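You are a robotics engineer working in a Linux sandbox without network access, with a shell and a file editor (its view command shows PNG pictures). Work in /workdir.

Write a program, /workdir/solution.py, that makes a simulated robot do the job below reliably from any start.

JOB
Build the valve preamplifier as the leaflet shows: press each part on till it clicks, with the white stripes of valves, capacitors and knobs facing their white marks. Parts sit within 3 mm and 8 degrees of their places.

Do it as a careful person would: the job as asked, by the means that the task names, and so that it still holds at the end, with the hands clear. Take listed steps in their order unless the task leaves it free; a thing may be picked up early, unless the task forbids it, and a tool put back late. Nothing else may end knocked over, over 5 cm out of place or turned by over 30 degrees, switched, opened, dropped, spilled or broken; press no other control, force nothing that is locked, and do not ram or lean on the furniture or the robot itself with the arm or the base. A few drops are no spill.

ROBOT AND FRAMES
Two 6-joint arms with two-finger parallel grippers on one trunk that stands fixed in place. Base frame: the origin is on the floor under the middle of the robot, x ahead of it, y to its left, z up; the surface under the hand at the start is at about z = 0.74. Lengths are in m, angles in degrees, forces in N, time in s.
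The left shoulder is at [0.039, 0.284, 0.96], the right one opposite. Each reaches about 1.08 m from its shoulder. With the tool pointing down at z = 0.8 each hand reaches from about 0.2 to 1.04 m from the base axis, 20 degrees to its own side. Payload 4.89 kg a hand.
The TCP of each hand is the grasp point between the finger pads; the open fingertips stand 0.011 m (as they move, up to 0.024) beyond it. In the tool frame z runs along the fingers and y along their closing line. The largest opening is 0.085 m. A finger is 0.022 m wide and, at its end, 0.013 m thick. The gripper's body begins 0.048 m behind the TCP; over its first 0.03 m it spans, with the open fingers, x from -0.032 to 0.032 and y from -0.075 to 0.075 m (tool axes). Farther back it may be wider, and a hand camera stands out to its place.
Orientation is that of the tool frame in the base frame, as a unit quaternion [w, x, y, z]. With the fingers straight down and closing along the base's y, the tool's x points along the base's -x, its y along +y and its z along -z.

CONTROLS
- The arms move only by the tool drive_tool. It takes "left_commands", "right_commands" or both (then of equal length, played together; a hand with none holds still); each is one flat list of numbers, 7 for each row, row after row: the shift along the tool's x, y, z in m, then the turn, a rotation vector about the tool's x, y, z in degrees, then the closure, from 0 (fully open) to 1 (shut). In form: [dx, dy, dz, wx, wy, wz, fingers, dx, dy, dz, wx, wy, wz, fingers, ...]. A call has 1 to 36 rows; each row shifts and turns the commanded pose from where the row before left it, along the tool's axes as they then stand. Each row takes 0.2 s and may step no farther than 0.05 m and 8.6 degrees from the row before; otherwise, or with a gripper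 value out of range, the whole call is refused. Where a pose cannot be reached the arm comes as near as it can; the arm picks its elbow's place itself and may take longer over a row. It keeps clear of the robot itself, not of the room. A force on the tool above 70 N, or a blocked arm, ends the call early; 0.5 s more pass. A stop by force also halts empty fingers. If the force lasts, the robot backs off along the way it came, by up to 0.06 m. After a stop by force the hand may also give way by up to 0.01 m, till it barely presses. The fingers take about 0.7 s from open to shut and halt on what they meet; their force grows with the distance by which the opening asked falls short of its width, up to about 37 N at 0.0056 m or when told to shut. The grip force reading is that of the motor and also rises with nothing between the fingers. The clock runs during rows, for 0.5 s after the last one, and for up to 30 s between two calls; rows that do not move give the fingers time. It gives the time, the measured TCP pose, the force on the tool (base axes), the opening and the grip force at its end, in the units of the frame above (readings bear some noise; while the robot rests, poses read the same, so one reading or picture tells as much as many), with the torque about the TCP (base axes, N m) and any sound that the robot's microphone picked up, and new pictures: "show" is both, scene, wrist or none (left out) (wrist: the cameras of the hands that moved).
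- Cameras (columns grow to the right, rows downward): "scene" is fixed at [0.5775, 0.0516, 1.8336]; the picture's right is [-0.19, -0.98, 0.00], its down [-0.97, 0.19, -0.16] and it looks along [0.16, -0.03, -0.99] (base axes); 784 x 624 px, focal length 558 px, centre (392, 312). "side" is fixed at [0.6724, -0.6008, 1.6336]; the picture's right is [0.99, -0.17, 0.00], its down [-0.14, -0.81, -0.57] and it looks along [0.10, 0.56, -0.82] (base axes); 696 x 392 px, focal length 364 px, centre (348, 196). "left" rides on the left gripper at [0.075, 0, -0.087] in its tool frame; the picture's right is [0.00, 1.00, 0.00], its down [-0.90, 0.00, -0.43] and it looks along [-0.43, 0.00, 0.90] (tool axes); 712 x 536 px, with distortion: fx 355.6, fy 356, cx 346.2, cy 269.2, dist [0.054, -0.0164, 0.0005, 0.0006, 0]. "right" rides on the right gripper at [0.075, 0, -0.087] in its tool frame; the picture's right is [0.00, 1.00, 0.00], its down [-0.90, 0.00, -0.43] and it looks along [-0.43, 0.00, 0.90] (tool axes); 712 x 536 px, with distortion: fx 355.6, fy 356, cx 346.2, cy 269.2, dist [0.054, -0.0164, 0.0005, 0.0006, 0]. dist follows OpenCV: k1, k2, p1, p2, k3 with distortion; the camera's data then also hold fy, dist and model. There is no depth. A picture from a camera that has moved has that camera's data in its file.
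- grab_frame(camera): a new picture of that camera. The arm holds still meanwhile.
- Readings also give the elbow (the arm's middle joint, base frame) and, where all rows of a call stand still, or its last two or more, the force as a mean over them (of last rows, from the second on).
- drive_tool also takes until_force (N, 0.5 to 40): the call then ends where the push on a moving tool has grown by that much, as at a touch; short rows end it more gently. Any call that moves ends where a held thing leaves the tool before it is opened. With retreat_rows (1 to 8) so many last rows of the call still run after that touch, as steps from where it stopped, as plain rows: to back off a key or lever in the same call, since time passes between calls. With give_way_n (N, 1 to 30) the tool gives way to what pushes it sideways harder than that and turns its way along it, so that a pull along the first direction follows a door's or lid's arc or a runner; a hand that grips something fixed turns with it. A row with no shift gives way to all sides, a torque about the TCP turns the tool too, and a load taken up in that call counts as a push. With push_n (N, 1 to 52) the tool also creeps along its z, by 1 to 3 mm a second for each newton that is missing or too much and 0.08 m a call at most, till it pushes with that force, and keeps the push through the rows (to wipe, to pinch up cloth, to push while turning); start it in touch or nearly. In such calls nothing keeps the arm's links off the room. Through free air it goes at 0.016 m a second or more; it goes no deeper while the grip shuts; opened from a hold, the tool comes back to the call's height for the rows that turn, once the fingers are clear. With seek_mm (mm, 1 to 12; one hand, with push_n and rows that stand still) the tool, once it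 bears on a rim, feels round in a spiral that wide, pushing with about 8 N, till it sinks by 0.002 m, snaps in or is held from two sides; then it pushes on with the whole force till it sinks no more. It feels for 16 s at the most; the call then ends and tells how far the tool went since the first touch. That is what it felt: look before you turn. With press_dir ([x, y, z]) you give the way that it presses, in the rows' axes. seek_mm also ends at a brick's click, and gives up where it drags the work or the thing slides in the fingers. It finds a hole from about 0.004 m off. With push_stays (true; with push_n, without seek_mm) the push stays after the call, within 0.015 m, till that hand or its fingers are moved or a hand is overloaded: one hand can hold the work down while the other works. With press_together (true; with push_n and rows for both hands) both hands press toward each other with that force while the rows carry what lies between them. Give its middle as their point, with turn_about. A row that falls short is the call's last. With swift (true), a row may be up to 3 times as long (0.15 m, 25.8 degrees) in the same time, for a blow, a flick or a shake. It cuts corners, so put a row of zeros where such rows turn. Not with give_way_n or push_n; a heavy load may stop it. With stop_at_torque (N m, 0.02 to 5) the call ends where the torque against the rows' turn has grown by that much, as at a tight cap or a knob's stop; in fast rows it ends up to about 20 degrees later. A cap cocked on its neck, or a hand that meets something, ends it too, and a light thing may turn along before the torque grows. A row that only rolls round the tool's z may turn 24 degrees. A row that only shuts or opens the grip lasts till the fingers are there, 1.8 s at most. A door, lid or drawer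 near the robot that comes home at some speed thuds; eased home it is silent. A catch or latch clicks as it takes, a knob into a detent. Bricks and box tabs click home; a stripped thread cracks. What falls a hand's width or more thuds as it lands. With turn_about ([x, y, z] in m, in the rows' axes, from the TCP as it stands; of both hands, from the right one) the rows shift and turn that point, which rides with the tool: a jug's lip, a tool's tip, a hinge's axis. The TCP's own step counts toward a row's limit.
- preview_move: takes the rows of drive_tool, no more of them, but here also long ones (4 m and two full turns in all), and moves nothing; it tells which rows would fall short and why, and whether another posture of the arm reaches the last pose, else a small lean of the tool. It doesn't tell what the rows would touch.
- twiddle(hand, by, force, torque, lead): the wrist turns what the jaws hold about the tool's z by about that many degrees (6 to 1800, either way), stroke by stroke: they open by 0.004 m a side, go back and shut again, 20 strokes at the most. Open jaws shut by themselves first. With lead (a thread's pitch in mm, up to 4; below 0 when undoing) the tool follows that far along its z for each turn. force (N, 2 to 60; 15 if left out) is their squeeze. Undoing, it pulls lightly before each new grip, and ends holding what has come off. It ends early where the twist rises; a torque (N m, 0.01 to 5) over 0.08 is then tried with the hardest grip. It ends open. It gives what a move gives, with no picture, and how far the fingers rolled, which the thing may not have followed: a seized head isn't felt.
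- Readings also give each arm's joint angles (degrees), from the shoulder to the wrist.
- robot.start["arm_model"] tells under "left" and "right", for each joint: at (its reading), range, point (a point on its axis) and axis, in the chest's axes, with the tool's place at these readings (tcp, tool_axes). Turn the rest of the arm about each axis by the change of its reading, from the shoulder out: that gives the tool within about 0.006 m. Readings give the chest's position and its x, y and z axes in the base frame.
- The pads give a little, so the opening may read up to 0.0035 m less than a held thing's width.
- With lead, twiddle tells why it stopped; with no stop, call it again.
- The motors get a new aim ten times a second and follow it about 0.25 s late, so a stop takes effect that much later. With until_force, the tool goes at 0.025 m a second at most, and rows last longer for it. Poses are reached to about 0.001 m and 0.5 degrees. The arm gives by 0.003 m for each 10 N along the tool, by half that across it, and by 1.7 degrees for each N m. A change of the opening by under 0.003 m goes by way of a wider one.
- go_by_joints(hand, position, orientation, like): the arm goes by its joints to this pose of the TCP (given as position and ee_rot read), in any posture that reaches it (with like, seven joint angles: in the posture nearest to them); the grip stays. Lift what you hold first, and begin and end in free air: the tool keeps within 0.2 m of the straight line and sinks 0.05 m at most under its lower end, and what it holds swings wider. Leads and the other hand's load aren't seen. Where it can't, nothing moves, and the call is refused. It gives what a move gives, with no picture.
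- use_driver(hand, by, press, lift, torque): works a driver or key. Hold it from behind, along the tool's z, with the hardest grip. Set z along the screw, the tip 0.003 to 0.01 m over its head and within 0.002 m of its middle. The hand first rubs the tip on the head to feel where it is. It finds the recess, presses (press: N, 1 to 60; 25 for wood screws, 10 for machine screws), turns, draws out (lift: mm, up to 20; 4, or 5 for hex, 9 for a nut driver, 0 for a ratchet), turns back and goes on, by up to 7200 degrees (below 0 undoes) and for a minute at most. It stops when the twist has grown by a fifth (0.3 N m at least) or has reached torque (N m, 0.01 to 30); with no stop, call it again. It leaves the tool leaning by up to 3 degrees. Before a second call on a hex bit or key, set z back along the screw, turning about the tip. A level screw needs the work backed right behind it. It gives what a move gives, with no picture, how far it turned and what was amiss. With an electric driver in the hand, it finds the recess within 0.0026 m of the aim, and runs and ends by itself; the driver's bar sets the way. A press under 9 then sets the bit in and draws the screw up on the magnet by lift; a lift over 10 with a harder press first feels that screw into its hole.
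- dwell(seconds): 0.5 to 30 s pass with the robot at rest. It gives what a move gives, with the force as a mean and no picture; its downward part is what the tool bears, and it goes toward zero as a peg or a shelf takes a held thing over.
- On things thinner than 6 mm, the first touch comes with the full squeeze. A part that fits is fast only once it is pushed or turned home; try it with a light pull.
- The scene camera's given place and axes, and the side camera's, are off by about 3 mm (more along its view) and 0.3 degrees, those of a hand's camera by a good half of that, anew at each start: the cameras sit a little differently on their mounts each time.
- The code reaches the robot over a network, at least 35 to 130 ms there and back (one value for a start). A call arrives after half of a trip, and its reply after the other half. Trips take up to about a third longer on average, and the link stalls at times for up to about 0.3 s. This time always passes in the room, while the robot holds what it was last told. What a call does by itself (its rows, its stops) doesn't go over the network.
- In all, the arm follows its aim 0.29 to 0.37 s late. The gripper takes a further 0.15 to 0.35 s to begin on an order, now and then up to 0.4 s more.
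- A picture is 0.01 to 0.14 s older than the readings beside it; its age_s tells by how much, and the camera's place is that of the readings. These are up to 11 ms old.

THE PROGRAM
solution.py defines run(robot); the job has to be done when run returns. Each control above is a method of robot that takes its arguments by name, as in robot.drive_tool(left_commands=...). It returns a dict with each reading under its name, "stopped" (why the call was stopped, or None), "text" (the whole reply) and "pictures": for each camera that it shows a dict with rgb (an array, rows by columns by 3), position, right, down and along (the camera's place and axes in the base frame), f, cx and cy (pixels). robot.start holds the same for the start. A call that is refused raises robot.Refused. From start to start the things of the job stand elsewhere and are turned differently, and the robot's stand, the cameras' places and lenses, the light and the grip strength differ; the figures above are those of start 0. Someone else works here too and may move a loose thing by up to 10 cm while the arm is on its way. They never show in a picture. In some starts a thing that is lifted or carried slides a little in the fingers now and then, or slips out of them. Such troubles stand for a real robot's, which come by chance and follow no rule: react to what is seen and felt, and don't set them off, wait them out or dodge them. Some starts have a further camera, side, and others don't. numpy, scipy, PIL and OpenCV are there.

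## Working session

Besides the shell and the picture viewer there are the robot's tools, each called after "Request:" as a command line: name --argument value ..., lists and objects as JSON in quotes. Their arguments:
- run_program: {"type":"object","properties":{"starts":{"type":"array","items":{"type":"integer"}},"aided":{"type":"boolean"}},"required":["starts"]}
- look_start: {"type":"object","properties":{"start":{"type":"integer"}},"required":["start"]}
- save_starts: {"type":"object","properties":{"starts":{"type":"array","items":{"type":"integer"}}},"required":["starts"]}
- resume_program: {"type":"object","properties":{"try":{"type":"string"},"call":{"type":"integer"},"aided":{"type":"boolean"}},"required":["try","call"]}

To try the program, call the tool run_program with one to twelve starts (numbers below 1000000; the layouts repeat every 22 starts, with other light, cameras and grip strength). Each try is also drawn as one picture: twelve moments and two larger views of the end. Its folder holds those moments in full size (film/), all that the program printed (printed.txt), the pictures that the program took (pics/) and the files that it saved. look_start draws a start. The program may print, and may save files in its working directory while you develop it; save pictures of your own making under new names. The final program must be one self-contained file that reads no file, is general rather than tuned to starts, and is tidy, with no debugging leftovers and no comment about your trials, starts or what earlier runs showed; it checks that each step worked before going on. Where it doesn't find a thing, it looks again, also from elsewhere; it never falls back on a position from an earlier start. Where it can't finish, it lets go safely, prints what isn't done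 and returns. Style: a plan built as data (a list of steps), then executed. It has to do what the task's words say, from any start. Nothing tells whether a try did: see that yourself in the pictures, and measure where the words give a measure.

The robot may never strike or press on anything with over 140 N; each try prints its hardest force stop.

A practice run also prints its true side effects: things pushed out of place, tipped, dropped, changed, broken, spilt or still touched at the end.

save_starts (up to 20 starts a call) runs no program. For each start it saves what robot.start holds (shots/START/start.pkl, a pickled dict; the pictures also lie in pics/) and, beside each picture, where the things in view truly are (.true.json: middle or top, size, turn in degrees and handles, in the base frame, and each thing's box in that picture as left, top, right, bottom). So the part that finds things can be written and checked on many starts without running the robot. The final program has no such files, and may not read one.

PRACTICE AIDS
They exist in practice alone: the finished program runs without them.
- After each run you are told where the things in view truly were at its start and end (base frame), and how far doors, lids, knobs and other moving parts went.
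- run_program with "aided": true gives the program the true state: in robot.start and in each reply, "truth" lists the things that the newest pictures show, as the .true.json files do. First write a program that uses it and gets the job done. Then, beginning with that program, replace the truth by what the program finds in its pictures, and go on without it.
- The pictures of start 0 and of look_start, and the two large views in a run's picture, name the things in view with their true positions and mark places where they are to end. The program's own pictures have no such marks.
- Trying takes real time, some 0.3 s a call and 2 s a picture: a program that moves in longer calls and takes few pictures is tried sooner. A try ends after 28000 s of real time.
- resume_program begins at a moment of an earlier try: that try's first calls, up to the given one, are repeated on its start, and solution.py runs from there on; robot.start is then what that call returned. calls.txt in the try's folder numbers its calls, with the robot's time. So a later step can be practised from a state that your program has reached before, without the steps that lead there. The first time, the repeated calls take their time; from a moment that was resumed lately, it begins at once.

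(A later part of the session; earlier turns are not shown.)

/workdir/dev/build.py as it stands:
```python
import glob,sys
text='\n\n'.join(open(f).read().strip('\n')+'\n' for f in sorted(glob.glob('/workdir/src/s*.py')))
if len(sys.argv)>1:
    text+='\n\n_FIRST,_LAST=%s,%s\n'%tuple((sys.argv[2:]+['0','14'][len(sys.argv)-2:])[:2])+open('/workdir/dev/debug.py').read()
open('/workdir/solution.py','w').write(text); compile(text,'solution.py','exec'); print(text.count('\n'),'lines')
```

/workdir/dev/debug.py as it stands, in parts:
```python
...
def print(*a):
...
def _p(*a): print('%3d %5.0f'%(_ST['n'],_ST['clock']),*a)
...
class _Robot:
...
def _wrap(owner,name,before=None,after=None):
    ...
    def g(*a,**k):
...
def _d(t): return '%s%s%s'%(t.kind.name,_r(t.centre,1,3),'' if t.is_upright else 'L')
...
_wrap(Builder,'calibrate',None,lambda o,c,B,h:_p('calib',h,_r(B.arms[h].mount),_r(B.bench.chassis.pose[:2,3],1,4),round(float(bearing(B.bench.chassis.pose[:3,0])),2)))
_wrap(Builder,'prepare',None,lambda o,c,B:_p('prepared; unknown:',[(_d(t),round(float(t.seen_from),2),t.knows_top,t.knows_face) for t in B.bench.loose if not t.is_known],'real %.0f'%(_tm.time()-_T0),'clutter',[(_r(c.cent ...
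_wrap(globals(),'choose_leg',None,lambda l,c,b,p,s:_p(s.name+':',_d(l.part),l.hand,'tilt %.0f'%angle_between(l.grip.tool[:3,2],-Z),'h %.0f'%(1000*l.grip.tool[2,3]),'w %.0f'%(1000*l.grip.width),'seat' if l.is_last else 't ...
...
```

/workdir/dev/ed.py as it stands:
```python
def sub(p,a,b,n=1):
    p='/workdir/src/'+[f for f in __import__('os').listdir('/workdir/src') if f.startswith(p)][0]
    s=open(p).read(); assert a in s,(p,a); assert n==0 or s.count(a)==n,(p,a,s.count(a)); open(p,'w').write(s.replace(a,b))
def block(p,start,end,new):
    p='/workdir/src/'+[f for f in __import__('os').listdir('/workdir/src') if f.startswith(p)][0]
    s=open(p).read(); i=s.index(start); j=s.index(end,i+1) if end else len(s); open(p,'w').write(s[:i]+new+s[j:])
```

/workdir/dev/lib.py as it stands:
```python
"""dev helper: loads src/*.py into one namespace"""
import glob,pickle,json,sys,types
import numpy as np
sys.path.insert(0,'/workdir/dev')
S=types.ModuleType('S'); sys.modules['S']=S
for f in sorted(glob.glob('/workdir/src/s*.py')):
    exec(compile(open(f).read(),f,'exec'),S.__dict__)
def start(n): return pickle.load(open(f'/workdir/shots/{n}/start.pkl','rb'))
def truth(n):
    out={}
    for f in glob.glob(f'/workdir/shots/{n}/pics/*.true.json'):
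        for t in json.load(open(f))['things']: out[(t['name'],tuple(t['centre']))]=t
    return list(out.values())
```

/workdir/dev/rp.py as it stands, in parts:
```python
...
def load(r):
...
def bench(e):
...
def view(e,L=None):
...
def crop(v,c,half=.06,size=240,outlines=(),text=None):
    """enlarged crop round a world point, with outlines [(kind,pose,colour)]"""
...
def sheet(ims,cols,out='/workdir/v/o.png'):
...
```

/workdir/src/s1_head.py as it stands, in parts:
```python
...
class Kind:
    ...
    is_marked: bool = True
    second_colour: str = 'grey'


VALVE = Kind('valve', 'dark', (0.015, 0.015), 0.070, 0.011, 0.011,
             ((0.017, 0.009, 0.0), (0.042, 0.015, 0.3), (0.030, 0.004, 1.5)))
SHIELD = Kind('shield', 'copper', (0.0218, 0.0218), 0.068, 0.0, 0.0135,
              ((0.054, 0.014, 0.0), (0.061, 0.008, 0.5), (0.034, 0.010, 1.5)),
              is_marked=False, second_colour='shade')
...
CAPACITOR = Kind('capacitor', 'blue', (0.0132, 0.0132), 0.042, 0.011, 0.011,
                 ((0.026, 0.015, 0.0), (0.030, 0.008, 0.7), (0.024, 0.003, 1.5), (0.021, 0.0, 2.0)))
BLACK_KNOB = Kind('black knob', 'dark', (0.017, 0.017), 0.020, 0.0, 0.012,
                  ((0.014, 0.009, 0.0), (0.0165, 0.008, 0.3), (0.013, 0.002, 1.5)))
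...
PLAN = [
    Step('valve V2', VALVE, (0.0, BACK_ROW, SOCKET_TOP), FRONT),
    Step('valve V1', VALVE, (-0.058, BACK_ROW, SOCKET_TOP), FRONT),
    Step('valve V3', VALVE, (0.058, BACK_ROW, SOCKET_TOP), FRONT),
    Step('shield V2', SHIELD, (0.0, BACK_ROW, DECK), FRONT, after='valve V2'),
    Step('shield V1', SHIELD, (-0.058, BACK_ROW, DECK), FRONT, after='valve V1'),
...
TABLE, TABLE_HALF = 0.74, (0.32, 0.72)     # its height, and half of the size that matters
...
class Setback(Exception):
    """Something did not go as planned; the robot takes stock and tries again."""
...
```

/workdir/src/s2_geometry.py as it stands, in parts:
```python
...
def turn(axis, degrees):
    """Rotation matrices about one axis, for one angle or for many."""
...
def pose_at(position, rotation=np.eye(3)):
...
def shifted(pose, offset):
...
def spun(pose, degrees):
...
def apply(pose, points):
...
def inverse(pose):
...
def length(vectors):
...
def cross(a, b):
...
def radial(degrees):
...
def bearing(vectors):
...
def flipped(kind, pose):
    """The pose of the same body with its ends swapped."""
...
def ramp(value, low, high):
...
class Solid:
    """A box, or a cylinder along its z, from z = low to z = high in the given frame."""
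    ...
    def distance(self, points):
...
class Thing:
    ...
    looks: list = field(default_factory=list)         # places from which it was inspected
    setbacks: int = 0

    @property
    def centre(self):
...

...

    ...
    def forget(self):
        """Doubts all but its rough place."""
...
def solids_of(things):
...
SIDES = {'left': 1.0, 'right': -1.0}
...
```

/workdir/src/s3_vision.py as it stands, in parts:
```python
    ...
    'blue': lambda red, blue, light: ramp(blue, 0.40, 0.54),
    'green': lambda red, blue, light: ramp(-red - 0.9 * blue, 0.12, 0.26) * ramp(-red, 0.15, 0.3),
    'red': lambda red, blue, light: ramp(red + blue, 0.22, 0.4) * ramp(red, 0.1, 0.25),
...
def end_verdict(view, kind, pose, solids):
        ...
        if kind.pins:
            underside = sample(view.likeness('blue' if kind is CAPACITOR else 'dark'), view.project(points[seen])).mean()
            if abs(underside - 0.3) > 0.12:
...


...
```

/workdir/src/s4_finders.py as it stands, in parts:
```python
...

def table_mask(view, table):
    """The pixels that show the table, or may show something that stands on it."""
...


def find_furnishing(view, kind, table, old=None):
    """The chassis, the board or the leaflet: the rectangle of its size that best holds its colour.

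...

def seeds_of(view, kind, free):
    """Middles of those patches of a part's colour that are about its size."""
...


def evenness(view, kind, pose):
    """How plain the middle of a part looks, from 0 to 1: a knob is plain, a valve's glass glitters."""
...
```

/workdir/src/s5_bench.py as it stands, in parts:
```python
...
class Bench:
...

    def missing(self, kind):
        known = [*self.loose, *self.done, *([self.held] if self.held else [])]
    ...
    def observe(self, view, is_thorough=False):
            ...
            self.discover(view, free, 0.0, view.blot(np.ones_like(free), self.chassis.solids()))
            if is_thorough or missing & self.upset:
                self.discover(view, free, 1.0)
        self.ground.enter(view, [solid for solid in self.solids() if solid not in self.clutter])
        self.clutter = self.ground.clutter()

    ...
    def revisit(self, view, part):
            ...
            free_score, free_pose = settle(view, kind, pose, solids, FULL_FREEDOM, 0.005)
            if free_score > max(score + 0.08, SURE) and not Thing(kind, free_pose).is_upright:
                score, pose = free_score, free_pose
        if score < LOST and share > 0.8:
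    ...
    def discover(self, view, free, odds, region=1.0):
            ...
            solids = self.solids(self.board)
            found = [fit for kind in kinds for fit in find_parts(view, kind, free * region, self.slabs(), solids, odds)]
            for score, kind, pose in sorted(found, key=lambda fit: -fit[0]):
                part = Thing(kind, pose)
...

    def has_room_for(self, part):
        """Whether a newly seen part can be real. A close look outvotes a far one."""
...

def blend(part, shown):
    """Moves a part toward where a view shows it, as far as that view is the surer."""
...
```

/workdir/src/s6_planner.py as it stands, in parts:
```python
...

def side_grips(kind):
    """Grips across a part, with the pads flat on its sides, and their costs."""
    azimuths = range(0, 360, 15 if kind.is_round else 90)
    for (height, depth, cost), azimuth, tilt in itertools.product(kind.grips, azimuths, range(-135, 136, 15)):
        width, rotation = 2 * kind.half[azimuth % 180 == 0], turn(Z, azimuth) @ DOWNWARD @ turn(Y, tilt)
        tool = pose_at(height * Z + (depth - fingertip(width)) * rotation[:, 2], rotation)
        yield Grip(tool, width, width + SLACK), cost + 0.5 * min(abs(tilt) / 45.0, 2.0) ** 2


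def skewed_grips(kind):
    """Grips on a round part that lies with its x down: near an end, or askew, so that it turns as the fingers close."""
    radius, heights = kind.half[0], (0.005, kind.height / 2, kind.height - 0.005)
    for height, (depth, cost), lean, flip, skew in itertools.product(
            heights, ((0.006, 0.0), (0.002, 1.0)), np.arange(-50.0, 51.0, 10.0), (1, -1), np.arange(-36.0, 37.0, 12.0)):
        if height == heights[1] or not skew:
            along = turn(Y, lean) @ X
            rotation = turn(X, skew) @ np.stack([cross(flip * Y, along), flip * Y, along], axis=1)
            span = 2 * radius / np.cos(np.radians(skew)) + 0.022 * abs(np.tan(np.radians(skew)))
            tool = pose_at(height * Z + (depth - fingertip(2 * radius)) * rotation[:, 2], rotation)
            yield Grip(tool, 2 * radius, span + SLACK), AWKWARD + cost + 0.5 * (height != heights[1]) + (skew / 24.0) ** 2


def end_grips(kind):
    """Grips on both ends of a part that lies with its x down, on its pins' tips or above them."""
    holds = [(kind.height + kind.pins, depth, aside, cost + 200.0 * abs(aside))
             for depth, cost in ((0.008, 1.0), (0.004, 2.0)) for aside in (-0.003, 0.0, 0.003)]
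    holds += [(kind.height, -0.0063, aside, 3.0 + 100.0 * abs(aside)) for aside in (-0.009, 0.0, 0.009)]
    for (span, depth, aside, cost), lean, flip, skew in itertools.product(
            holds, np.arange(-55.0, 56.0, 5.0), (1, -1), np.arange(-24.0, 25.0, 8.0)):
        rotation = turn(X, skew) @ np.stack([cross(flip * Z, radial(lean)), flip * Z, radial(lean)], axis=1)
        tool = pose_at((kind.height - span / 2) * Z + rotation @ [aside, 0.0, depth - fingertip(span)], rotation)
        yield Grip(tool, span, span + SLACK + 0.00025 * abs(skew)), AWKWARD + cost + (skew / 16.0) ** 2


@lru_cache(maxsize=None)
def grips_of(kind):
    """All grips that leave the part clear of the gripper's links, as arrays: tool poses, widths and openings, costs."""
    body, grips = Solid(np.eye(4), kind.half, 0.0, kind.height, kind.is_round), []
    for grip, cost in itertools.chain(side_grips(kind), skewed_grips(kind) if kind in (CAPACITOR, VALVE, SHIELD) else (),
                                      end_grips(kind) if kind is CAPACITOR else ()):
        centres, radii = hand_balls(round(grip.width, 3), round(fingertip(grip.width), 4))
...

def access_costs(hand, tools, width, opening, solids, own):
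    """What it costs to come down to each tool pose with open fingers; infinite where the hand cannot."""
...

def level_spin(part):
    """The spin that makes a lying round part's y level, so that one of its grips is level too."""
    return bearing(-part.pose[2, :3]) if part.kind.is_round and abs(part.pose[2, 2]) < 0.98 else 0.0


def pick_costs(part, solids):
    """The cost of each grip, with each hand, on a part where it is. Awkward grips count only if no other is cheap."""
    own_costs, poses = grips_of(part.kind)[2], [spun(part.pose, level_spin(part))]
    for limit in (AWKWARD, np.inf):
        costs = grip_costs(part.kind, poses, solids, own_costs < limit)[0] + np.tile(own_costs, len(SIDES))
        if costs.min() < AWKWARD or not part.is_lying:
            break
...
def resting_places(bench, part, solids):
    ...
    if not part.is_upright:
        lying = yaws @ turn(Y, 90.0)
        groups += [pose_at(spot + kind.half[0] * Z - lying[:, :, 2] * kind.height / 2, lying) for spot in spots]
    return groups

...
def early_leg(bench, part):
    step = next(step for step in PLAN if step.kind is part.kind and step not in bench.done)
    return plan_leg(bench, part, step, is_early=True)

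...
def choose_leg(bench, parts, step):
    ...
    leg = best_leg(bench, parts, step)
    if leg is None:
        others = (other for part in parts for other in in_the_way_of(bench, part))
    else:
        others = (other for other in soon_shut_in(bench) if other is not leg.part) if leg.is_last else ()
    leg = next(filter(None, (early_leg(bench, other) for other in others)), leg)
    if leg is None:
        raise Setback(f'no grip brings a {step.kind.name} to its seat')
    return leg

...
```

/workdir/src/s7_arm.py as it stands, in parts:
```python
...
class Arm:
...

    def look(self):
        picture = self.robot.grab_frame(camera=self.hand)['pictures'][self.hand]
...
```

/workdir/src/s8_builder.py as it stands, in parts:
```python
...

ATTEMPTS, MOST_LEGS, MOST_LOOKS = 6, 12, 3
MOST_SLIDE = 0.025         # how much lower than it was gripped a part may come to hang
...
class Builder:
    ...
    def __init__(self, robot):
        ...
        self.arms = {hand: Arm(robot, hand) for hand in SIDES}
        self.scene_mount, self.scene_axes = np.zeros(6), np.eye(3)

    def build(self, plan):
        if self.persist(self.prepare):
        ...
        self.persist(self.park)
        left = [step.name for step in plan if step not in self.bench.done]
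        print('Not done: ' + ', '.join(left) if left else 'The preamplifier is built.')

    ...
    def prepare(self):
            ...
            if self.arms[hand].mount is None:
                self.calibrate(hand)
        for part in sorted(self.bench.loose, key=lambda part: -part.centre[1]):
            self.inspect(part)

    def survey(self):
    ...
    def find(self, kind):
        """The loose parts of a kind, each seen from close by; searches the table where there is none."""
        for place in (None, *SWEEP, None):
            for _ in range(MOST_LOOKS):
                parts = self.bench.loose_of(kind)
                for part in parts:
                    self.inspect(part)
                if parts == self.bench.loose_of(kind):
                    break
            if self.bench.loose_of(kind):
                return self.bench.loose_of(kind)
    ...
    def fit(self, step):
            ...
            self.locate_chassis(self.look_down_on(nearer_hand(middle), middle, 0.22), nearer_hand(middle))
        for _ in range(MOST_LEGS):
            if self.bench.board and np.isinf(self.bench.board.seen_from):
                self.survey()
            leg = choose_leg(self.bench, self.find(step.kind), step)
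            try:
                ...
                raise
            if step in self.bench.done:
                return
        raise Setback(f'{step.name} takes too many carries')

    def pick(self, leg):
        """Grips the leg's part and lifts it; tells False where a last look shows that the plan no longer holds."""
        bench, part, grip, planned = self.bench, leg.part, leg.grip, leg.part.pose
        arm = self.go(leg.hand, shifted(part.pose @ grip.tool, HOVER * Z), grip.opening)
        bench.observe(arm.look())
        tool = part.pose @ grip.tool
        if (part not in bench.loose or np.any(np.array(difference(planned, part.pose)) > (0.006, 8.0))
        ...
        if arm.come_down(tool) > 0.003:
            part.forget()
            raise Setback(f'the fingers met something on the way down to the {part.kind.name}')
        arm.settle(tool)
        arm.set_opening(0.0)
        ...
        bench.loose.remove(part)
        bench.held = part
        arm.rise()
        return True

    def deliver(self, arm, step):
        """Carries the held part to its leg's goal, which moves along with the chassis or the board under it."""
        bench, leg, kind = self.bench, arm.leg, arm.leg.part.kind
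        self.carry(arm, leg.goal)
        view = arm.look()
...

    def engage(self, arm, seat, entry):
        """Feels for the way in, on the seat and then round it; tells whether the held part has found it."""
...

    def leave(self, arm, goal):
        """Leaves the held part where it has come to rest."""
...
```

```bash
cd /workdir && cp -r src /tmp/src_v12 && grep -h -A1 "lowered" runs/012*/log.txt | grep -B1 "ok snap" | grep -o "yaw-\?[0-9]*" | sed 's/yaw-\?//' | awk '{y=$1; if(y>90)y=180-y; if(y<20)print y}' | sort -n | uniq -c | tr '\n' ' '; cat > /tmp/e.py <<'E'
from ed import *
# --- ends of a capacitor
sub('s3',"""    'green': lambda""","""    'navy': lambda red, blue, light: np.maximum(ramp(blue, 0.40, 0.54), ramp(-light - red, 0.85, 1.15)),
    'green': lambda""")
sub('s3',"view.likeness('blue' if kind is CAPACITOR else 'dark')","view.likeness('navy' if kind is CAPACITOR else 'dark')")
# --- seeds
block('s4','def table_mask(','def find_furnishing(','''def table_mask(view, table, heights=(0.0, 0.06), margin=0.02):
    """The pixels that show the table, or may show something that stands on it."""
    pixels = np.stack(np.meshgrid(*(np.arange(1.5, size, 4.0) for size in view.size)), axis=-1)
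    mask = np.any([table.distance(view.on_level(pixels, TABLE + height)) < margin for height in heights], axis=0)
    return cv2.resize(mask.astype(np.float32), tuple(view.size), interpolation=cv2.INTER_NEAREST) * view.usable


''')
block('s4','def seeds_of(','def evenness(','''def patch_middles(view, kind, patches):
    """Middles of those patches that are about a part's size, and of the halves of the bigger ones."""
    count, labels, stats, middles = cv2.connectedComponentsWithStats(patches)
    for index in range(1, count):
        left, top, width, height, area = stats[index]
        scale = view.scale(view.on_level(middles[index], TABLE + kind.height / 2))
        share = area / (2 * kind.half[0] * max(kind.height, 2 * kind.half[0]) * scale ** 2)
        is_cut = min(left, top, *(view.size - [left + width, top + height])) == 0
        if 0.06 < share < (1.5 if is_cut else 5.0):
            yield middles[index]
            if share > 1.0:
                pixels = np.argwhere(labels == index)[:, ::-1].astype(np.float32)
                along = (pixels - middles[index]) @ np.linalg.svd(pixels - middles[index], full_matrices=False)[2][0]
                yield from (pixels[along * side > 0.25 * along.std()].mean(axis=0) for side in (-1, 1))


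def seeds_of(view, kind, free):
    """Pixels at which a part may show, by its colour. A dark part is also sought with thin shadows cut away."""
    likeness = np.maximum(view.likeness(kind.colour), (kind is BLACK_KNOB) * view.likeness(kind.second_colour))
    patches, scale, seeds = (likeness * free > 0.5).astype(np.uint8), view.scale(view.on_level(view.middle, TABLE)), []
    for operation, radius in ((cv2.MORPH_CLOSE, 0.004), (cv2.MORPH_OPEN, 0.009))[:1 + (kind.colour == 'dark')]:
        disc = cv2.getStructuringElement(cv2.MORPH_ELLIPSE, (2 * int(radius * scale) + 1,) * 2)
        patches = cv2.morphologyEx(patches, operation, disc)
        seeds += [middle for middle in patch_middles(view, kind, patches)
                  if all(length(middle - seed) > 0.008 * scale for seed in seeds)]
    return seeds


''')
sub('s5',"""            found = [fit for kind in kinds for fit in find_parts(view, kind, free * region, self.slabs(), solids, odds)]
""","""            where = free * region * (table_mask(view, self.table, (0.0,), -0.006) if colour == 'dark' else 1.0)
            found = [fit for kind in kinds for fit in find_parts(view, kind, where, self.slabs(), solids, odds)]
""")
# --- leaning parts
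sub('s5',"""            if free_score > max(score + 0.08, SURE) and not Thing(kind, free_pose).is_upright:
""","""            if free_score > max(score + 0.08, SURE) and is_leaning(Thing(kind, free_pose), self.solids(part)):
""")
sub('s5','''def blend(part, shown):''','''def is_leaning(part, solids):
    """Whether a part's pose is that of one that leans on one of the solids."""
    skin = np.vstack([solid.skin(0.008) for solid in part.solids()])
    return (not part.is_upright and skin[:, 2].min() > TABLE - 0.002
            and min(solid.distance(skin).min() for solid in solids) < 0.003)


def blend(part, shown):''')
# --- a shield that has dropped over a valve
sub('s5',"""            if is_thorough or missing & self.upset:
                self.discover(view, free, 1.0)
""","""            if is_thorough or missing & self.upset:
                self.look_round_valves(view)
                self.discover(view, view.blot(free, solids_of(self.loose_of(SHIELD))), 1.0)
""")
sub('s5','''    def has_room_for(self, part):''','''    def look_round_valves(self, view):
        """Adds a missing shield that has dropped over one of the mounted valves."""
        for step in self.open_steps(SHIELD):
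            seat, solids = self.seat(step), self.solids()
            if self.missing(SHIELD) > 0 and all(length((part.centre - seat[:3, 3])[:2]) > 0.03 for part in self.loose):
                guesses = [(shifted(seat, rise * Z), 0.0) for rise in (0.0, SHIELD.entry)]
                for score, _, pose in best_fits(view, SHIELD, guesses, 0.004, solids, 1):
                    if score > NEW and Outline(view, SHIELD, pose, solids).share > 0.55:
                        self.loose.append(Thing(SHIELD, pose))

    def has_room_for(self, part):''')
sub('s5','''    def missing(self, kind):''','''    def open_steps(self, kind):
        return [step for step in PLAN if step.kind is kind and step not in self.done]

    def missing(self, kind):''')
sub('s6','''    step = next(step for step in PLAN if step.kind is part.kind and step not in bench.done)
    return plan_leg(bench, part, step, is_early=True)''','''    return plan_leg(bench, part, bench.open_steps(part.kind)[0], is_early=True)''')
# --- grips that have failed
sub('s2',"""    setbacks: int = 0
""","""    snags: list = field(default_factory=list)         # tool poses that the hand failed to get down to
    setbacks: int = 0
""")
sub('s6',"""    own_costs, poses = grips_of(part.kind)[2], [spun(part.pose, level_spin(part))]
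    for limit in (AWKWARD, np.inf):
        costs = grip_costs(part.kind, poses, solids, own_costs < limit)[0] + np.tile(own_costs, len(SIDES))
""","""    (grips, _, own_costs), pose = grips_of(part.kind), spun(part.pose, level_spin(part))
    tools = pose @ grips
    doubts = sum(3.0 * (length(tools[:, :3, 3] - snag[:3, 3]) < 0.006) * (np.abs(tools[:, :3, 1] @ snag[:3, 1]) > 0.94)
                 for snag in part.snags)
    for limit in (AWKWARD, np.inf):
        costs = grip_costs(part.kind, [pose], solids, own_costs < limit)[0] + np.tile(own_costs + doubts, len(SIDES))
""")
sub('s6',"""    if leg is None:
        raise Setback(f'no grip brings a {step.kind.name} to its seat')
    return leg
""","""    if leg is None:
        for part in parts:
            part.forget()
        raise Setback(f'no grip brings a {step.kind.name} to its seat')
    return leg
""")
# --- arm
sub('s7','''    def look(self):''','''    def is_held_back(self):
        """Tries the gripped part with a light pull."""
        self.follow([self.pose] * 3)
        before = self.force[2]
        self.follow([shifted(self.pose, 0.003 * Z)] * 4)
        return before - self.force[2] > 4.5

    def look(self):''')
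# --- builder
sub('s8',"ATTEMPTS, MOST_LEGS, MOST_LOOKS = 6, 12, 3","ATTEMPTS, MOST_LEGS, MOST_LOOKS = 8, 12, 3")
sub('s8',"""        left = [step.name for step in plan if step not in self.bench.done]
""","""        left = [step.name for step in plan if step not in self.bench.done or step in self.jammed]
""")
sub('s8',"""        self.scene_mount, self.scene_axes = np.zeros(6), np.eye(3)
""","""        self.scene_mount, self.scene_axes = np.zeros(6), np.eye(3)
        self.jammed = []           # the steps whose part is stuck short of its seat
""")
sub('s8',"""                self.calibrate(hand)
        for part in sorted(self.bench.loose, key=lambda part: -part.centre[1]):
            self.inspect(part)
""","""                self.calibrate(hand)
""")
sub('s8','''        """The loose parts of a kind, each seen from close by; searches the table where there is none."""
        for place in (None, *SWEEP, None):
            for _ in range(MOST_LOOKS):
                parts = self.bench.loose_of(kind)
                for part in parts:
                    self.inspect(part)
                if parts == self.bench.loose_of(kind):
                    break
''','''        """The loose parts of a kind, once every loose part has been inspected; searches the table where there is none."""
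        for place in (None, *SWEEP, None):
            for _ in range(MOST_LOOKS):
                parts = list(self.bench.loose)
                for part in sorted(parts, key=lambda part: -part.centre[1]):
                    self.inspect(part)
                if parts == self.bench.loose:
                    break
''')
sub('s8',"""        for _ in range(MOST_LEGS):
            if self.bench.board""","""        for _ in range(MOST_LEGS):
            if step in self.bench.done:
                return
            if self.bench.board""")
sub('s8',"""                raise
            if step in self.bench.done:
                return
        raise Setback""","""                raise
        raise Setback""")
sub('s8','''        """Grips the leg's part and lifts it; tells False where a last look shows that the plan no longer holds."""''',
'''        """Grips the leg's part and lifts it; tells False where the plan turns out to hold no longer."""''')
sub('s8',"""            part.forget()
            raise Setback(f'the fingers met""","""            part.forget()
            part.snags.append(tool)
            raise Setback(f'the fingers met""")
sub('s8',"""        bench.held = part
        arm.rise()
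        return True
""","""        bench.held = part
        for step in bench.open_steps(part.kind):
            if length(bench.seat(step)[:3, 3] - part.pose[:3, 3]) < 0.02 and part.is_upright and arm.is_held_back():
                self.finish(arm, step)
                return False
        arm.rise()
        return True
""")
block('s8','    def engage(','    def leave(','''    def engage(self, arm, seat, kind):
        """Feels for the way in, on the seat and then turned or beside it; tells whether the held part has found it."""
        turned = [spun(seat, count * kind.play) for count in (1, -1, 2, -2) if kind.pins]
        beside = [shifted(seat, offset) for offset in 0.0035 * radial([0.0, 120.0, 240.0])]
        for aim in (seat, *turned[:2], *beside, *turned[2:]):
            if aim is seat or is_accessible(arm.hand, aim @ inverse(arm.load), arm.leg.grip, self.bench.solids()):
                height = self.lower(arm, aim, kind.entry)
                if height > kind.entry + MOST_SLIDE or not arm.is_closed_on(arm.leg.grip):
                    break
                if arm.has_clicked or (kind is SHIELD and height < 0.003) or arm.push_home(18.0):
                    return True
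                arm.glide(shifted(arm.pose, 0.004 * Z))
        return False

    def press(self, arm, seat, step):
        """Presses the held part on till it clicks; one that sticks halfway is given slack to right itself."""
        arm.has_clicked, leg = False, arm.leg
        is_in = self.engage(arm, seat, step.kind)
        for attempt in range(3 if is_in else 0):
            if arm.has_clicked or not arm.is_closed_on(leg.grip) or (arm.pose @ arm.load)[2, 3] < seat[2, 3] - 0.005:
                break
            if attempt:
                arm.set_opening(leg.grip.width + 0.005)
                arm.set_opening(0.0)
            arm.push_home(26.0 + 7.0 * attempt)
        pose = arm.pose @ arm.load
        height = pose[2, 3] - seat[2, 3]
        if not arm.has_clicked and not (is_in and arm.is_closed_on(leg.grip) and arm.is_held_back()):
            arm.load = inverse(arm.pose) @ shifted(pose, max(-height, 0.0) * Z)
            if step.kind is SHIELD and is_in and height < 0.003:
                # A shield looks the same from both ends, but clicks only with its foot down.
                arm.load, leg.part.pose = flipped(SHIELD, arm.load), flipped(SHIELD, leg.part.pose)
            self.bench.chassis.seen_from = np.inf
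            raise Setback(f'{step.name} did not click')
        self.finish(arm, step)

    def finish(self, arm, step):
        """Lets go of a part that is fast on its seat."""
        if not arm.has_clicked and (arm.pose @ arm.load)[2, 3] > self.bench.seat(step)[2, 3] + 0.005:
            self.jammed.append(step)
        self.bench.done.append(step)
        self.release(arm)

''')
sub('s1',"""    second_colour: str = 'grey'
""","""    second_colour: str = 'grey'
    play: float = 7.0      # by how much it may be turned and still find its holes
""")
sub('s1',"(0.024, 0.003, 1.5), (0.021, 0.0, 2.0)))","(0.024, 0.003, 1.5), (0.021, 0.0, 2.0)), play=12.0)")
E
dev/dv /tmp/e.py; grep -n "def flipped" -A5 src/s2_geometry.py; grep -n "def spun" -A6 src/s2_geometry.py
```

```text
     47 0      42 1       5 2       8 3       1 4       1 10       1 11 78:def flipped(kind, pose):
79-    """The pose of the same body with its ends swapped."""
80-    return pose @ pose_at(kind.height * Z, turn(X, 180.0))
81-
82-
83-def ramp(value, low, high):
21:def spun(pose, degrees):
22-    return pose @ pose_at(np.zeros(3), turn(Z, degrees))
23-
24-
25-def twisted(pose, twist, pivot):
26-    """The pose turned about a pivot by twist[3:] (radians) and shifted by twist[:3]."""
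27-    rotation = Rotation.from_rotvec(twist[3:]).as_matrix()
```

```bash
cd /workdir && cat > /tmp/e.py <<'E'
from ed import *
sub('s8',"""        bench, part, grip, planned = self.bench, leg.part, leg.grip, leg.part.pose
        arm = self.go(leg.hand, shifted(part.pose @ grip.tool, HOVER * Z), grip.opening)
""","""        bench, part, grip, planned = self.bench, leg.part, leg.grip, leg.part.pose
        arm = self.go(leg.hand, shifted(part.pose @ grip.tool, HOVER * Z), grip.opening)
        arm.has_clicked = False
""")
E
dev/dv /tmp/e.py; python3 - <<'E'
p='/workdir/dev/debug.py'; s=open(p).read()
a=s.index("_wrap(Builder,'prepare'"); b=s.index("\n",a)
s=s[:a]+"""def _first(b,p,st):
    if not _ST.get('f'): _ST['f']=1; _p('prepared; unknown:',[(_d(t),t.knows_top,t.knows_face) for t in b.loose if not t.is_known])
_wrap(globals(),'choose_leg',_first)
_wrap(Arm,'is_held_back',None,lambda o,c,a:_p('   pull',o,a.force))
def _pull(B,a,st):
    if _PULL and a.has_clicked and st.kind.name not in _ST.setdefault('pulled',set()) and int(B.robot.start['left_position'][0]*1e4)%3==0: _ST['pulled'].add(st.kind.name); a.is_held_back(); a.follow([shifted(a.pose,-.003*Z)])
_PULL=True
_wrap(Builder,'finish',_pull)"""+s[b:]
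open(p,'w').write(s)
E
cat dev/t_parts.py | head -30; dev/dv <<'E'
from rp import *
L=load((12,57)); e=L[3]; v=view(e,L); b=S.Bench(); b.find_furnishings(v); b.observe(v,True); print([(k.name,b.missing(k)) for k in S.KINDS if b.missing(k)])
for n in (83,90):
    e=L[n]; b=bench(e); v=view(e,L); b.observe(v,True); print(n,b.missing(S.VALVE))
L=load((12,84)); last=bench(L[211]); p=[p for p in last.loose_of(S.OUTPUT)][0]
e=L[min(n for n in L if n>58)]; b=bench(e); q=b.loose_of(S.OUTPUT)[0]; q.pose=p.pose; q.knows_top=q.knows_face=True
v=view(L[3],L); b.ground.enter(v,b.solids())
l=S.choose_leg(b,b.loose_of(S.VALVE),S.PLAN[0]); print(l.part.kind.name,l.part.centre,l.cost,l.is_last,S.pick_costs(q,b.solids(q)).min(),[x.kind.name for x in S.soon_shut_in(b)])
L=load((12,75))
for n in L:
    if 200<n<235:
        e=L[n]; b=bench(e); v=view(e,L); b.observe(v,True); print(n,e['camera'],[(x.centre.round(3)) for x in b.loose_of(S.SHIELD)],end='; ')
E
```

```text
from t_big import *
import sys
NAME={S.VALVE:'valve',S.SHIELD:'valve shield',S.INPUT:'transformer',S.OUTPUT:'transformer',S.CAPACITOR:'capacitor',S.BLACK_KNOB:'large knob',S.RED_KNOB:'small knob'}
def both(n):
    out={}
    for m in (n%22,n%22+22):
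        if m<40:
            for t in truth(m):
                if not any(t['name']==o['name'] and np.abs(np.array(t['centre'])-o['centre']).max()<.004 for o in out.values()): out[(t['name'],tuple(t['centre']))]=t
    return list(out.values())
if __name__=='__main__':
  for n in map(int,sys.argv[1:]):
    s=start(n); v=scene_view(s); t0=time.time()
    b=S.Bench(); b.find_furnishings(v); b.observe(v)
    T=[t for t in both(n) if t['name'] in NAME.values()]; line=[]; used=[]
    for th in b.loose:
        k=th.kind; t=min(T,key=lambda t:np.hypot(*(np.array(t['centre'][:2])-th.centre[:2])))
        d=np.hypot(*(np.array(t['centre'][:2])-th.centre[:2]))
        ok=t['name']==NAME[k] and d<.018 and (t['tilt']<20)==th.is_upright and abs(t['centre'][2]+(.005 if k.pins and t['tilt']<20 else 0)-th.centre[2])<.004
        if ok: used.append(t)
        else: line.append('BAD %s %s %s'%(k.name,th.centre.round(2),(t['name'],t['tilt'],t['centre'][2]) if d<.025 else ''))
    for t in T:
        if t not in used and S.sample(v.usable,v.project(np.array(t['centre'])+S.radial([0,90,180,270])*.015)).min()>.5: line.append('MISS %s %s'%(t['name'],t['centre']))
    if line or not b.leaflet: print(n,len(b.loose),len(T),bool(b.leaflet),' | '.join(line),round(time.time()-t0))
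    im=s['pictures']['scene']['rgb'][...,::-1].copy(); im=cv2.resize(im,None,fx=2,fy=2,interpolation=cv2.INTER_CUBIC)
    for t in b.loose+[b.leaflet]:
        if t: draw(im,v,t,(255,0,255) if t.kind is S.VALVE else (0,255,0),2)
    cv2.imwrite(f'/tmp/det{n}.png',im)
[]
83 0
90 0
valve [ 1.03964357 -0.07593614  0.786     ] 4.597366026700511 False inf ['valve', 'yellow transformer']
202 scene [array([ 0.915, -0.082,  0.829])]; 204 right []; 206 scene [array([ 0.915, -0.082,  0.829])]; 208 left []; 210 left []; 212 left []; 214 left []; 216 left []; 218 left [array([ 0.912, -0.084,  0.829])]; 221 right [array([ 0.909, -0.081,  0.842])]; 223 right []; 225 right []; 227 right []; 229 right []; 231 right []; 233 scene [array([ 0.915, -0.082,  0.829])]; 
```

```bash
cd /workdir && dev/dv <<'E'
from rp import *
L=load((12,84)); last=bench(L[211]); p=[p for p in last.loose_of(S.OUTPUT)][0]
e=L[min(n for n in L if n>58)]; b=bench(e); q=b.loose_of(S.OUTPUT)[0]
print(b.chassis.pose[:3,3],S.bearing(b.chassis.pose[:3,0]),b.leaflet.pose[:3,3],p.pose.round(2))
for pose in (p.pose,S.flipped(S.OUTPUT,p.pose)):
    q.pose=pose
    for nm,sol in (('all',b.solids(q)),('fixed',b.solids(*b.loose)),('chassis',b.chassis.solids()),('leaflet',b.leaflet.solids())):
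        c=S.pick_costs(q,sol); i=c.argmin()%len(S.grips_of(S.OUTPUT)[0]); T=q.pose@S.grips_of(S.OUTPUT)[0][i]
        print(nm,c.min().round(1),T[:3,2].round(2),T[:3,0].round(2),T[:3,3].round(3))
ims=[]
for n,e in L.items():
    c=np.array([1.004,-.151,.76]); v=view(e,L)
    if n>56 and v.sees(c[None])[0] and (S.length(c-v.eye)<.33 or n==58): ims.append(crop(v,c,.09,280,[],str(n)))
sheet(ims[:5],5)
E
```

```text
[ 0.86512958 -0.14609003  0.74      ] -94.49111963789396 [ 1.17846322 -0.15162272  0.86903779] [[ 0.   -0.02  1.    0.97]
 [ 0.    1.    0.02 -0.15]
 [-1.    0.    0.    0.76]
 [ 0.    0.    0.    1.  ]]
all inf [0.71 0.02 0.71] [-0.71 -0.02  0.71] [ 1.002 -0.151  0.754]
fixed inf [0.71 0.02 0.71] [-0.71 -0.02  0.71] [ 1.002 -0.151  0.754]
chassis inf [0.71 0.02 0.71] [-0.71 -0.02  0.71] [ 1.002 -0.151  0.754]
leaflet 3.1 [ 0.5   0.01 -0.87] [-0.87 -0.02 -0.5 ] [ 1.012 -0.151  0.769]
all inf [-0.71 -0.02  0.71] [0.71 0.02 0.71] [ 0.996 -0.152  0.754]
fixed inf [-0.71 -0.02  0.71] [0.71 0.02 0.71] [ 0.996 -0.152  0.754]
chassis inf [-0.71 -0.02  0.71] [0.71 0.02 0.71] [ 0.996 -0.152  0.754]
leaflet 1.8 [ 0.71  0.02 -0.71] [-0.71 -0.02 -0.71] [ 0.972 -0.152  0.767]
```

View /workdir/v/o.png

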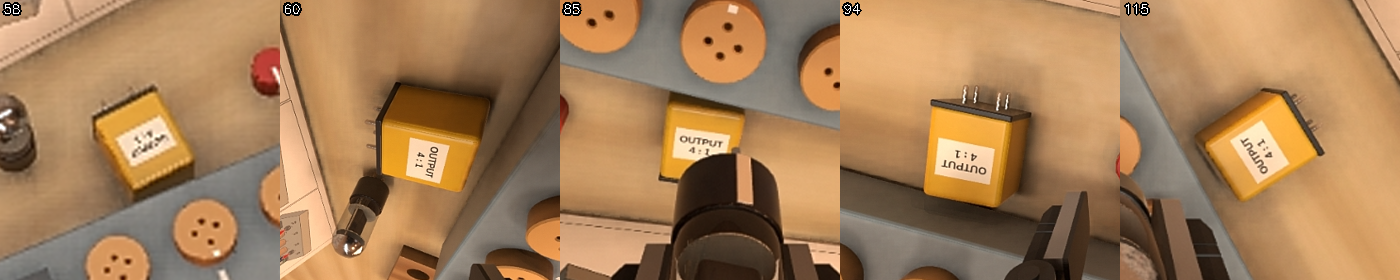

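```bash
cd /workdir && cat > dev/t_drop.py <<'E'
"""plans for parts that have fallen near their places"""
from rp import *
import sys,collections
def benches():
    if os.path.exists('/tmp/benches.pkl'): return pickle.load(open('/tmp/benches.pkl','rb'))
    out=[]
    for run in sorted(glob.glob('/workdir/runs/012_*')):
        key=(12,int(run.split('start')[-1])); L=load(key); n=min(n for n,e in L.items() if e['by'][1]=='pick'); b=bench(L[n]); g=b.ground
        for m in L:
            if m<=n: g.enter(view(L[m],L),b.solids())
        out.append((key,dict(bench=L[n]['bench']),g.is_bare))
    pickle.dump(out,open('/tmp/benches.pkl','wb')); return out
B=benches()
def sample_case(seed):
    r=np.random.default_rng(seed); key,e,bare=B[r.integers(len(B))]; b=bench(e); b.ground.is_bare=bare
    i=r.integers(14); step=S.PLAN[i]; k=step.kind
    for s in S.PLAN[:i]:
        ps=b.loose_of(s.kind)
        if ps: b.loose.remove(ps[r.integers(len(ps))]); b.done.append(s)
    ps=b.loose_of(k)
    if not ps: return None
    p=ps[r.integers(len(ps))]; c0=p.centre
    st=r.choice(['lying','lying','lying','down','up'] if k not in S.KNOBS else ['lying','down','down','up'])
    if (st=='down' and k is S.VALVE) or (st=='up' and k is S.CAPACITOR): st='lying'
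    for _ in range(50):
        yaw=S.turn(S.Z,r.uniform(0,360)); c=c0[:2]+r.normal(0,.03,2); roll=r.integers(4)
        if st=='lying': R=yaw@S.turn(S.Y,90)@S.turn(S.Z,r.uniform(0,360) if k.is_round else 90*roll); z=k.half[roll%2]
        elif st=='down': R=yaw@S.DOWNWARD; z=k.height/2
        else: R=yaw; z=k.height/2+k.pins
        p.pose=S.pose_at(np.r_[c,S.TABLE+z]-R[:,2]*k.height/2,R); sk=np.vstack([s.skin(.01) for s in p.solids()])
        if min(s.distance(sk).min() for s in b.solids(p))>.001 and b.table.distance(p.centre)<-.005: break
    else: return None
    p.knows_top=True; p.knows_face=st=='up'
    return key,b,p,step,st
def follow(b,p,step,most=8):
    for n in range(most):
        try: leg=S.choose_leg(b,[p],step)
        except S.Setback: return None
        if leg.is_last: return n+1
        q=leg.part; q.pose=leg.goal; q.knows_top=True; q.knows_face=q.knows_face or q.is_upright
if __name__=='__main__':
    seeds=range(int(sys.argv[1]),int(sys.argv[2])) if len(sys.argv)==3 else map(int,sys.argv[2:]); tot=collections.Counter(); bad=[]
    for seed in seeds:
        c=sample_case(seed)
        if not c: continue
        key,b,p,step,st=c; c0=p.centre; ax=p.pose[:3,2]; gap=min(s.distance(np.vstack([s.skin(.01) for s in p.solids()])).min() for s in b.solids(*b.loose))
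        ok=np.isfinite(S.pick_costs(p,b.solids(*b.loose)).min()); n=follow(b,p,step) if ok else None; tot[n]+=1
        if n is None: bad.append(seed); print(seed,p.kind.name,st,c0[:2].round(2),'axis %.0f'%(S.bearing(ax)%180),'gap %.0f'%(1000*gap),'route' if ok else 'grip',flush=True)
    print(dict(tot),*bad)
E
dev/dv dev/t_drop.py 0 1 2>/dev/null; cd dev; (timeout 560 ./dv t_drop.py 0 70 > /tmp/d1.txt 2>&1 &) ; timeout 560 ./dv t_drop.py 70 140 > /tmp/d2.txt 2>&1; sleep 5; cat /tmp/d1.txt /tmp/d2.txt
```

```text
3 valve lying [ 1.03 -0.08] axis 30 gap 28 route
4 black knob down [ 0.72 -0.19] axis 0 gap 55 grip
9 black knob down [ 0.74 -0.31] axis 0 gap 43 grip
10 black knob down [ 0.73 -0.16] axis 0 gap 29 grip
13 black knob lying [ 1.08 -0.17] axis 161 gap 96 grip
14 red knob down [ 0.94 -0.12] axis 0 gap 39 grip
16 yellow transformer lying [0.94 0.06] axis 44 gap 19 grip
21 red knob down [ 0.72 -0.18] axis 0 gap 28 grip
72 red knob down [ 0.85 -0.2 ] axis 0 gap 40 grip
74 black knob down [ 0.65 -0.19] axis 0 gap 131 grip
77 red knob down [ 0.65 -0.29] axis 0 gap 98 grip
82 black knob down [ 0.72 -0.38] axis 0 gap 246 grip
84 red knob down [ 0.78 -0.18] axis 0 gap 83 grip
87 yellow transformer down [0.93 0.22] axis 0 gap 1 grip
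90 shield lying [0.96 0.09] axis 71 gap 42 grip
93 black knob down [ 0.71 -0.34] axis 0 gap 134 grip
100 red knob down [ 1.03 -0.23] axis 0 gap 57 grip
101 black knob down [ 1.12 -0.25] axis 0 gap 55 grip
104 red knob down [ 0.92 -0.25] axis 0 gap 109 grip
107 capacitor down [0.69 0.05] axis 0 gap 6 route
108 red knob down [ 0.77 -0.34] axis 0 gap 149 grip
109 yellow transformer lying [0.96 0.04] axis 36 gap 41 grip
113 valve lying [0.98 0.03] axis 61 gap 8 grip
```

```bash
cd /workdir && cat > /tmp/e.py <<'E'
from ed import *
block('s6','def side_grips(','def access_costs(','''def side_grips(kind):
    """Grips across a part, with the pads flat on its sides, and their costs. Those from below mirror those from above."""
    azimuths = range(0, 360, 15 if kind.is_round else 90)
    for (height, depth, cost), azimuth, tilt in itertools.product(kind.grips, azimuths, range(-150, 151, 15)):
        width, rotation = 2 * kind.half[azimuth % 180 == 0], turn(Z, azimuth) @ DOWNWARD @ turn(Y, tilt)
        height = kind.height - height if abs(tilt) > 90 else height
        tool = pose_at(height * Z + (depth - fingertip(width)) * rotation[:, 2], rotation)
        yield Grip(tool, width, width + SLACK), cost + 0.5 * min(abs(tilt) / 45.0, 2.0) ** 2


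def skewed_grips(kind, half):
    """Shallow grips across a part that lies with its x down: near an end, or askew, so that it turns as the fingers close."""
    heights, width = (0.005, kind.height / 2, kind.height - 0.005), 2 * half[1]
    depths = (0.006, 0.002) if kind.is_round else (0.016 - half[0], 0.010 - half[0])
    for height, depth, lean, flip, skew in itertools.product(
            heights, depths, np.arange(-50.0, 51.0, 10.0), (1, -1), np.arange(-36.0, 37.0, 12.0)):
        along = turn(Y, lean) @ X
        rotation = turn(X, skew) @ np.stack([cross(flip * Y, along), flip * Y, along], axis=1)
        span = width / np.cos(np.radians(skew)) + 0.022 * abs(np.tan(np.radians(skew)))
        middle = height * Z + min(depth, 0.0) * X
        tool = pose_at(middle + (max(depth, 0.0) - fingertip(width)) * rotation[:, 2], rotation)
        if height == heights[1] or not skew:
            yield Grip(tool, width, span + SLACK), (depth == depths[1]) + 0.5 * (height != heights[1]) + (skew / 24.0) ** 2


def end_grips(kind, half):
    """Grips on both ends of a part that lies with its x down, above its pins or on their tips."""
    rim = 0.0063 if kind is CAPACITOR else half[0] - 0.010
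    holds = [(kind.height, -rim, aside, 3.0 + 100.0 * abs(aside)) for aside in (-0.009, 0.0, 0.009)]
    holds += [(kind.height + kind.pins, depth, aside, cost + 200.0 * abs(aside)) for depth, cost in ((0.008, 1.0), (0.004, 2.0))
              for aside in (-0.003, 0.0, 0.003) if kind is CAPACITOR]
    for (span, depth, aside, cost), lean, flip, skew in itertools.product(
            holds, np.arange(-55.0, 56.0, 5.0), (1, -1), np.arange(-24.0, 25.0, 8.0)):
        rotation = turn(X, skew) @ np.stack([cross(flip * Z, radial(lean)), flip * Z, radial(lean)], axis=1)
        tool = pose_at((kind.height - span / 2) * Z + rotation @ [aside, 0.0, depth - fingertip(span)], rotation)
        yield Grip(tool, span, span + SLACK + 0.00025 * abs(skew)), cost + (skew / 16.0) ** 2


def awkward_grips(kind):
    """The grips that only serve to move a lying part, for each side on which it may lie."""
    for spin, half in ((0.0, kind.half), (90.0, kind.half[::-1]))[:1 if kind.is_round else 2]:
        for grip, cost in itertools.chain(skewed_grips(kind, half), () if kind is VALVE else end_grips(kind, half)):
            if grip.opening < FULL_OPENING:
                yield replace(grip, tool=spun(np.eye(4), spin) @ grip.tool), AWKWARD + cost


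@lru_cache(maxsize=None)
def grips_of(kind):
    """All grips that leave the part clear of the gripper's links, as arrays: tool poses, widths and openings, costs."""
    body, grips = Solid(np.eye(4), kind.half, 0.0, kind.height, kind.is_round), []
    for grip, cost in itertools.chain(side_grips(kind), awkward_grips(kind)):
        centres, radii = hand_balls(round(grip.width, 3), round(fingertip(grip.width), 4))
        behind = centres[:, 2] < fingertip(grip.width) - 0.040
        if np.min(body.distance(apply(grip.tool, centres[behind])) - radii[behind]) > 0.0005:
            grips.append((grip.tool, (grip.width, grip.opening), cost))
    return tuple(np.array(column) for column in zip(*grips))


''')
block('s6','def level_spin(','def pick_costs(','''def level_spin(part):
    """The spin that brings a lying part's x down, or a box's x or y, as its grips are laid out."""
    if abs(part.pose[2, 2]) > 0.98:
        return 0.0
    return bearing(-part.pose[2, :3]) if part.kind.is_round else 180.0 * (part.pose[2, :2].sum() > 0.0)


''')
sub('s6',"""        lying = yaws @ turn(Y, 90.0)
        groups += [pose_at(spot + kind.half[0] * Z - lying[:, :, 2] * kind.height / 2, lying) for spot in spots]
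""","""        side = int(not kind.is_round and abs(part.pose[2, 1]) > 0.7)
        lying = yaws @ turn(Y, 90.0) @ turn(Z, -90.0 * side)
        groups += [pose_at(spot + kind.half[side] * Z - lying[:, :, 2] * kind.height / 2, lying) for spot in spots]
""")
E
dev/dv /tmp/e.py; cat > /tmp/p.py <<'E'
from t_drop import *
import cProfile,pstats
for k in S.KINDS: g=S.grips_of(k); print(k.name,len(g[0]),(g[2]>=5).sum(),len(np.unique(g[1],axis=0)))
pr=cProfile.Profile(); pr.enable()
for seed in (4,14,16,90,109,113):
    key,b,p,step,st=sample_case(seed); t=time.time()
    print(seed,p.kind.name,st,S.pick_costs(p,b.solids(*b.loose)).min(),follow(b,p,step),'%.0f s'%(time.time()-t))
pr.disable(); pstats.Stats(pr).sort_stats('cumtime').print_stats(14)
E
dev/dv /tmp/p.py 2>&1 | cut -c1-150 | grep -v "^$"
```

```text
capacitor 5310 3294 12
green transformer 2972 2720 12
yellow transformer 2972 2720 12
red knob 2874 1362 8
shield 2874 1362 8
black knob 2874 1362 8
valve 1836 396 4
4 black knob down 3.031074508781019 3 23 s
14 red knob down inf None 1 s
16 yellow transformer lying inf None 2 s
90 shield lying 8.945808672145567 2 13 s
109 yellow transformer lying 6.485552478272365 2 14 s
113 valve lying inf None 1 s
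         1078940 function calls (1078938 primitive calls) in 53.962 seconds
   Ordered by: cumulative time
   List reduced from 232 to 14 due to restriction <14>
   ncalls  tottime  percall  cumtime  percall filename:lineno(function)
       83    0.446    0.005   52.580    0.633 /workdir/src/s6_planner.py:114(grip_costs)
      366    3.922    0.011   51.490    0.141 /workdir/src/s6_planner.py:86(access_costs)
        6    0.000    0.000   50.726    8.454 /workdir/dev/t_drop.py:35(follow)
       10    0.000    0.000   50.726    5.073 /workdir/src/s6_planner.py:257(choose_leg)
       10    0.004    0.000   44.295    4.430 /workdir/src/s6_planner.py:224(best_leg)
       10    0.773    0.077   44.291    4.429 /workdir/src/s6_planner.py:181(plan_leg)
     1860   11.901    0.006   39.243    0.021 /workdir/src/s2_geometry.py:189(clearance)
   115763   21.000    0.000   21.000    0.000 {method 'reduce' of 'numpy.ufunc' objects}
       31    0.038    0.001   15.098    0.487 /workdir/src/s6_planner.py:136(pick_costs)
    13142    0.052    0.000   10.025    0.001 {method 'max' of 'numpy.ndarray' objects}
     4150    0.030    0.000    9.819    0.002 {method 'min' of 'numpy.ndarray' objects}
       10    0.000    0.000    6.430    0.643 {built-in method builtins.next}
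```

```bash
cd /workdir && cat > /tmp/e.py <<'E'
from ed import *
block('s2','def clearance(','# ------------------------------------------------------------------ the arms and','''def clearance(points, radii, solids, enough=0.03):
    """For each set of balls (sets x balls x 3), its least distance to the table and the solids."""
    axes, reach = np.ascontiguousarray(np.moveaxis(points, -1, 0)), radii + enough
    gaps = np.minimum((axes[2] - radii).min(axis=1) - TABLE, enough)
    low, high = (axes - reach).min(axis=2).T, (axes + reach).max(axis=2).T
    for solid in solids:
        centre, extent = solid.centre, solid.extent
        sets = np.nonzero(np.all((centre + extent > low) & (centre - extent < high), axis=1))[0]
        if len(sets):
            rows, balls = np.nonzero(axes[2, sets] < centre[2] + extent[2] + reach)
            for axis in (0, 1):
                is_near = np.abs(axes[axis, sets[rows], balls] - centre[axis]) < extent[axis] + reach[balls]
                rows, balls = rows[is_near], balls[is_near]
            np.minimum.at(gaps, sets[rows], solid.distance(points[sets[rows], balls]) - radii[balls])
    return gaps


''')
E
dev/dv /tmp/e.py; sed -n '/    def distance/,/return length/p' src/s2_geometry.py; grep -n "^def length" -A3 src/s2_geometry.py;  dev/dv /tmp/p.py 2>&1 | cut -c1-150 | grep -v "^$" | sed -n '8,26p'
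```

```text
    def distance(self, points):
        inner = np.abs(local(self.pose, points))
        over = inner - self.half
        if self.is_round:
            over = np.stack([length(inner[..., :2]) - self.half[0], over[..., 2]], axis=-1)
        return length(np.maximum(over, 0.0)) + np.minimum(over.max(axis=-1), 0.0)
43:def length(vectors):
44-    return np.sqrt(np.sum(np.square(vectors), axis=-1))
45-
46-
4 black knob down 3.031074508781019 3 19 s
14 red knob down inf None 0 s
16 yellow transformer lying inf None 1 s
90 shield lying 8.945808672145567 2 7 s
109 yellow transformer lying 6.485552478272365 2 6 s
113 valve lying inf None 1 s
         1215488 function calls (1215486 primitive calls) in 34.254 seconds
   Ordered by: cumulative time
   List reduced from 230 to 14 due to restriction <14>
   ncalls  tottime  percall  cumtime  percall filename:lineno(function)
       83    0.530    0.006   32.809    0.395 /workdir/src/s6_planner.py:114(grip_costs)
        6    0.000    0.000   31.804    5.301 /workdir/dev/t_drop.py:35(follow)
       10    0.000    0.000   31.804    3.180 /workdir/src/s6_planner.py:257(choose_leg)
      366    5.070    0.014   31.659    0.086 /workdir/src/s6_planner.py:86(access_costs)
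       10    0.005    0.000   29.090    2.909 /workdir/src/s6_planner.py:224(best_leg)
       10    0.838    0.084   29.085    2.909 /workdir/src/s6_planner.py:181(plan_leg)
     1860    8.727    0.005   17.852    0.010 /workdir/src/s2_geometry.py:189(clearance)
       31    0.016    0.001    7.883    0.254 /workdir/src/s6_planner.py:136(pick_costs)
      620    5.194    0.008    6.459    0.010 /workdir/src/s2_geometry.py:329(robot_balls)
```

```bash
cd /workdir && python3 dev/build.py debug && cd dev && (nohup ./dv t_drop.py 0 220 > /tmp/d1.txt 2>&1 &) ; (nohup ./dv t_drop.py 220 440 > /tmp/d2.txt 2>&1 &); sleep 1
```

```text
2266 lines
```

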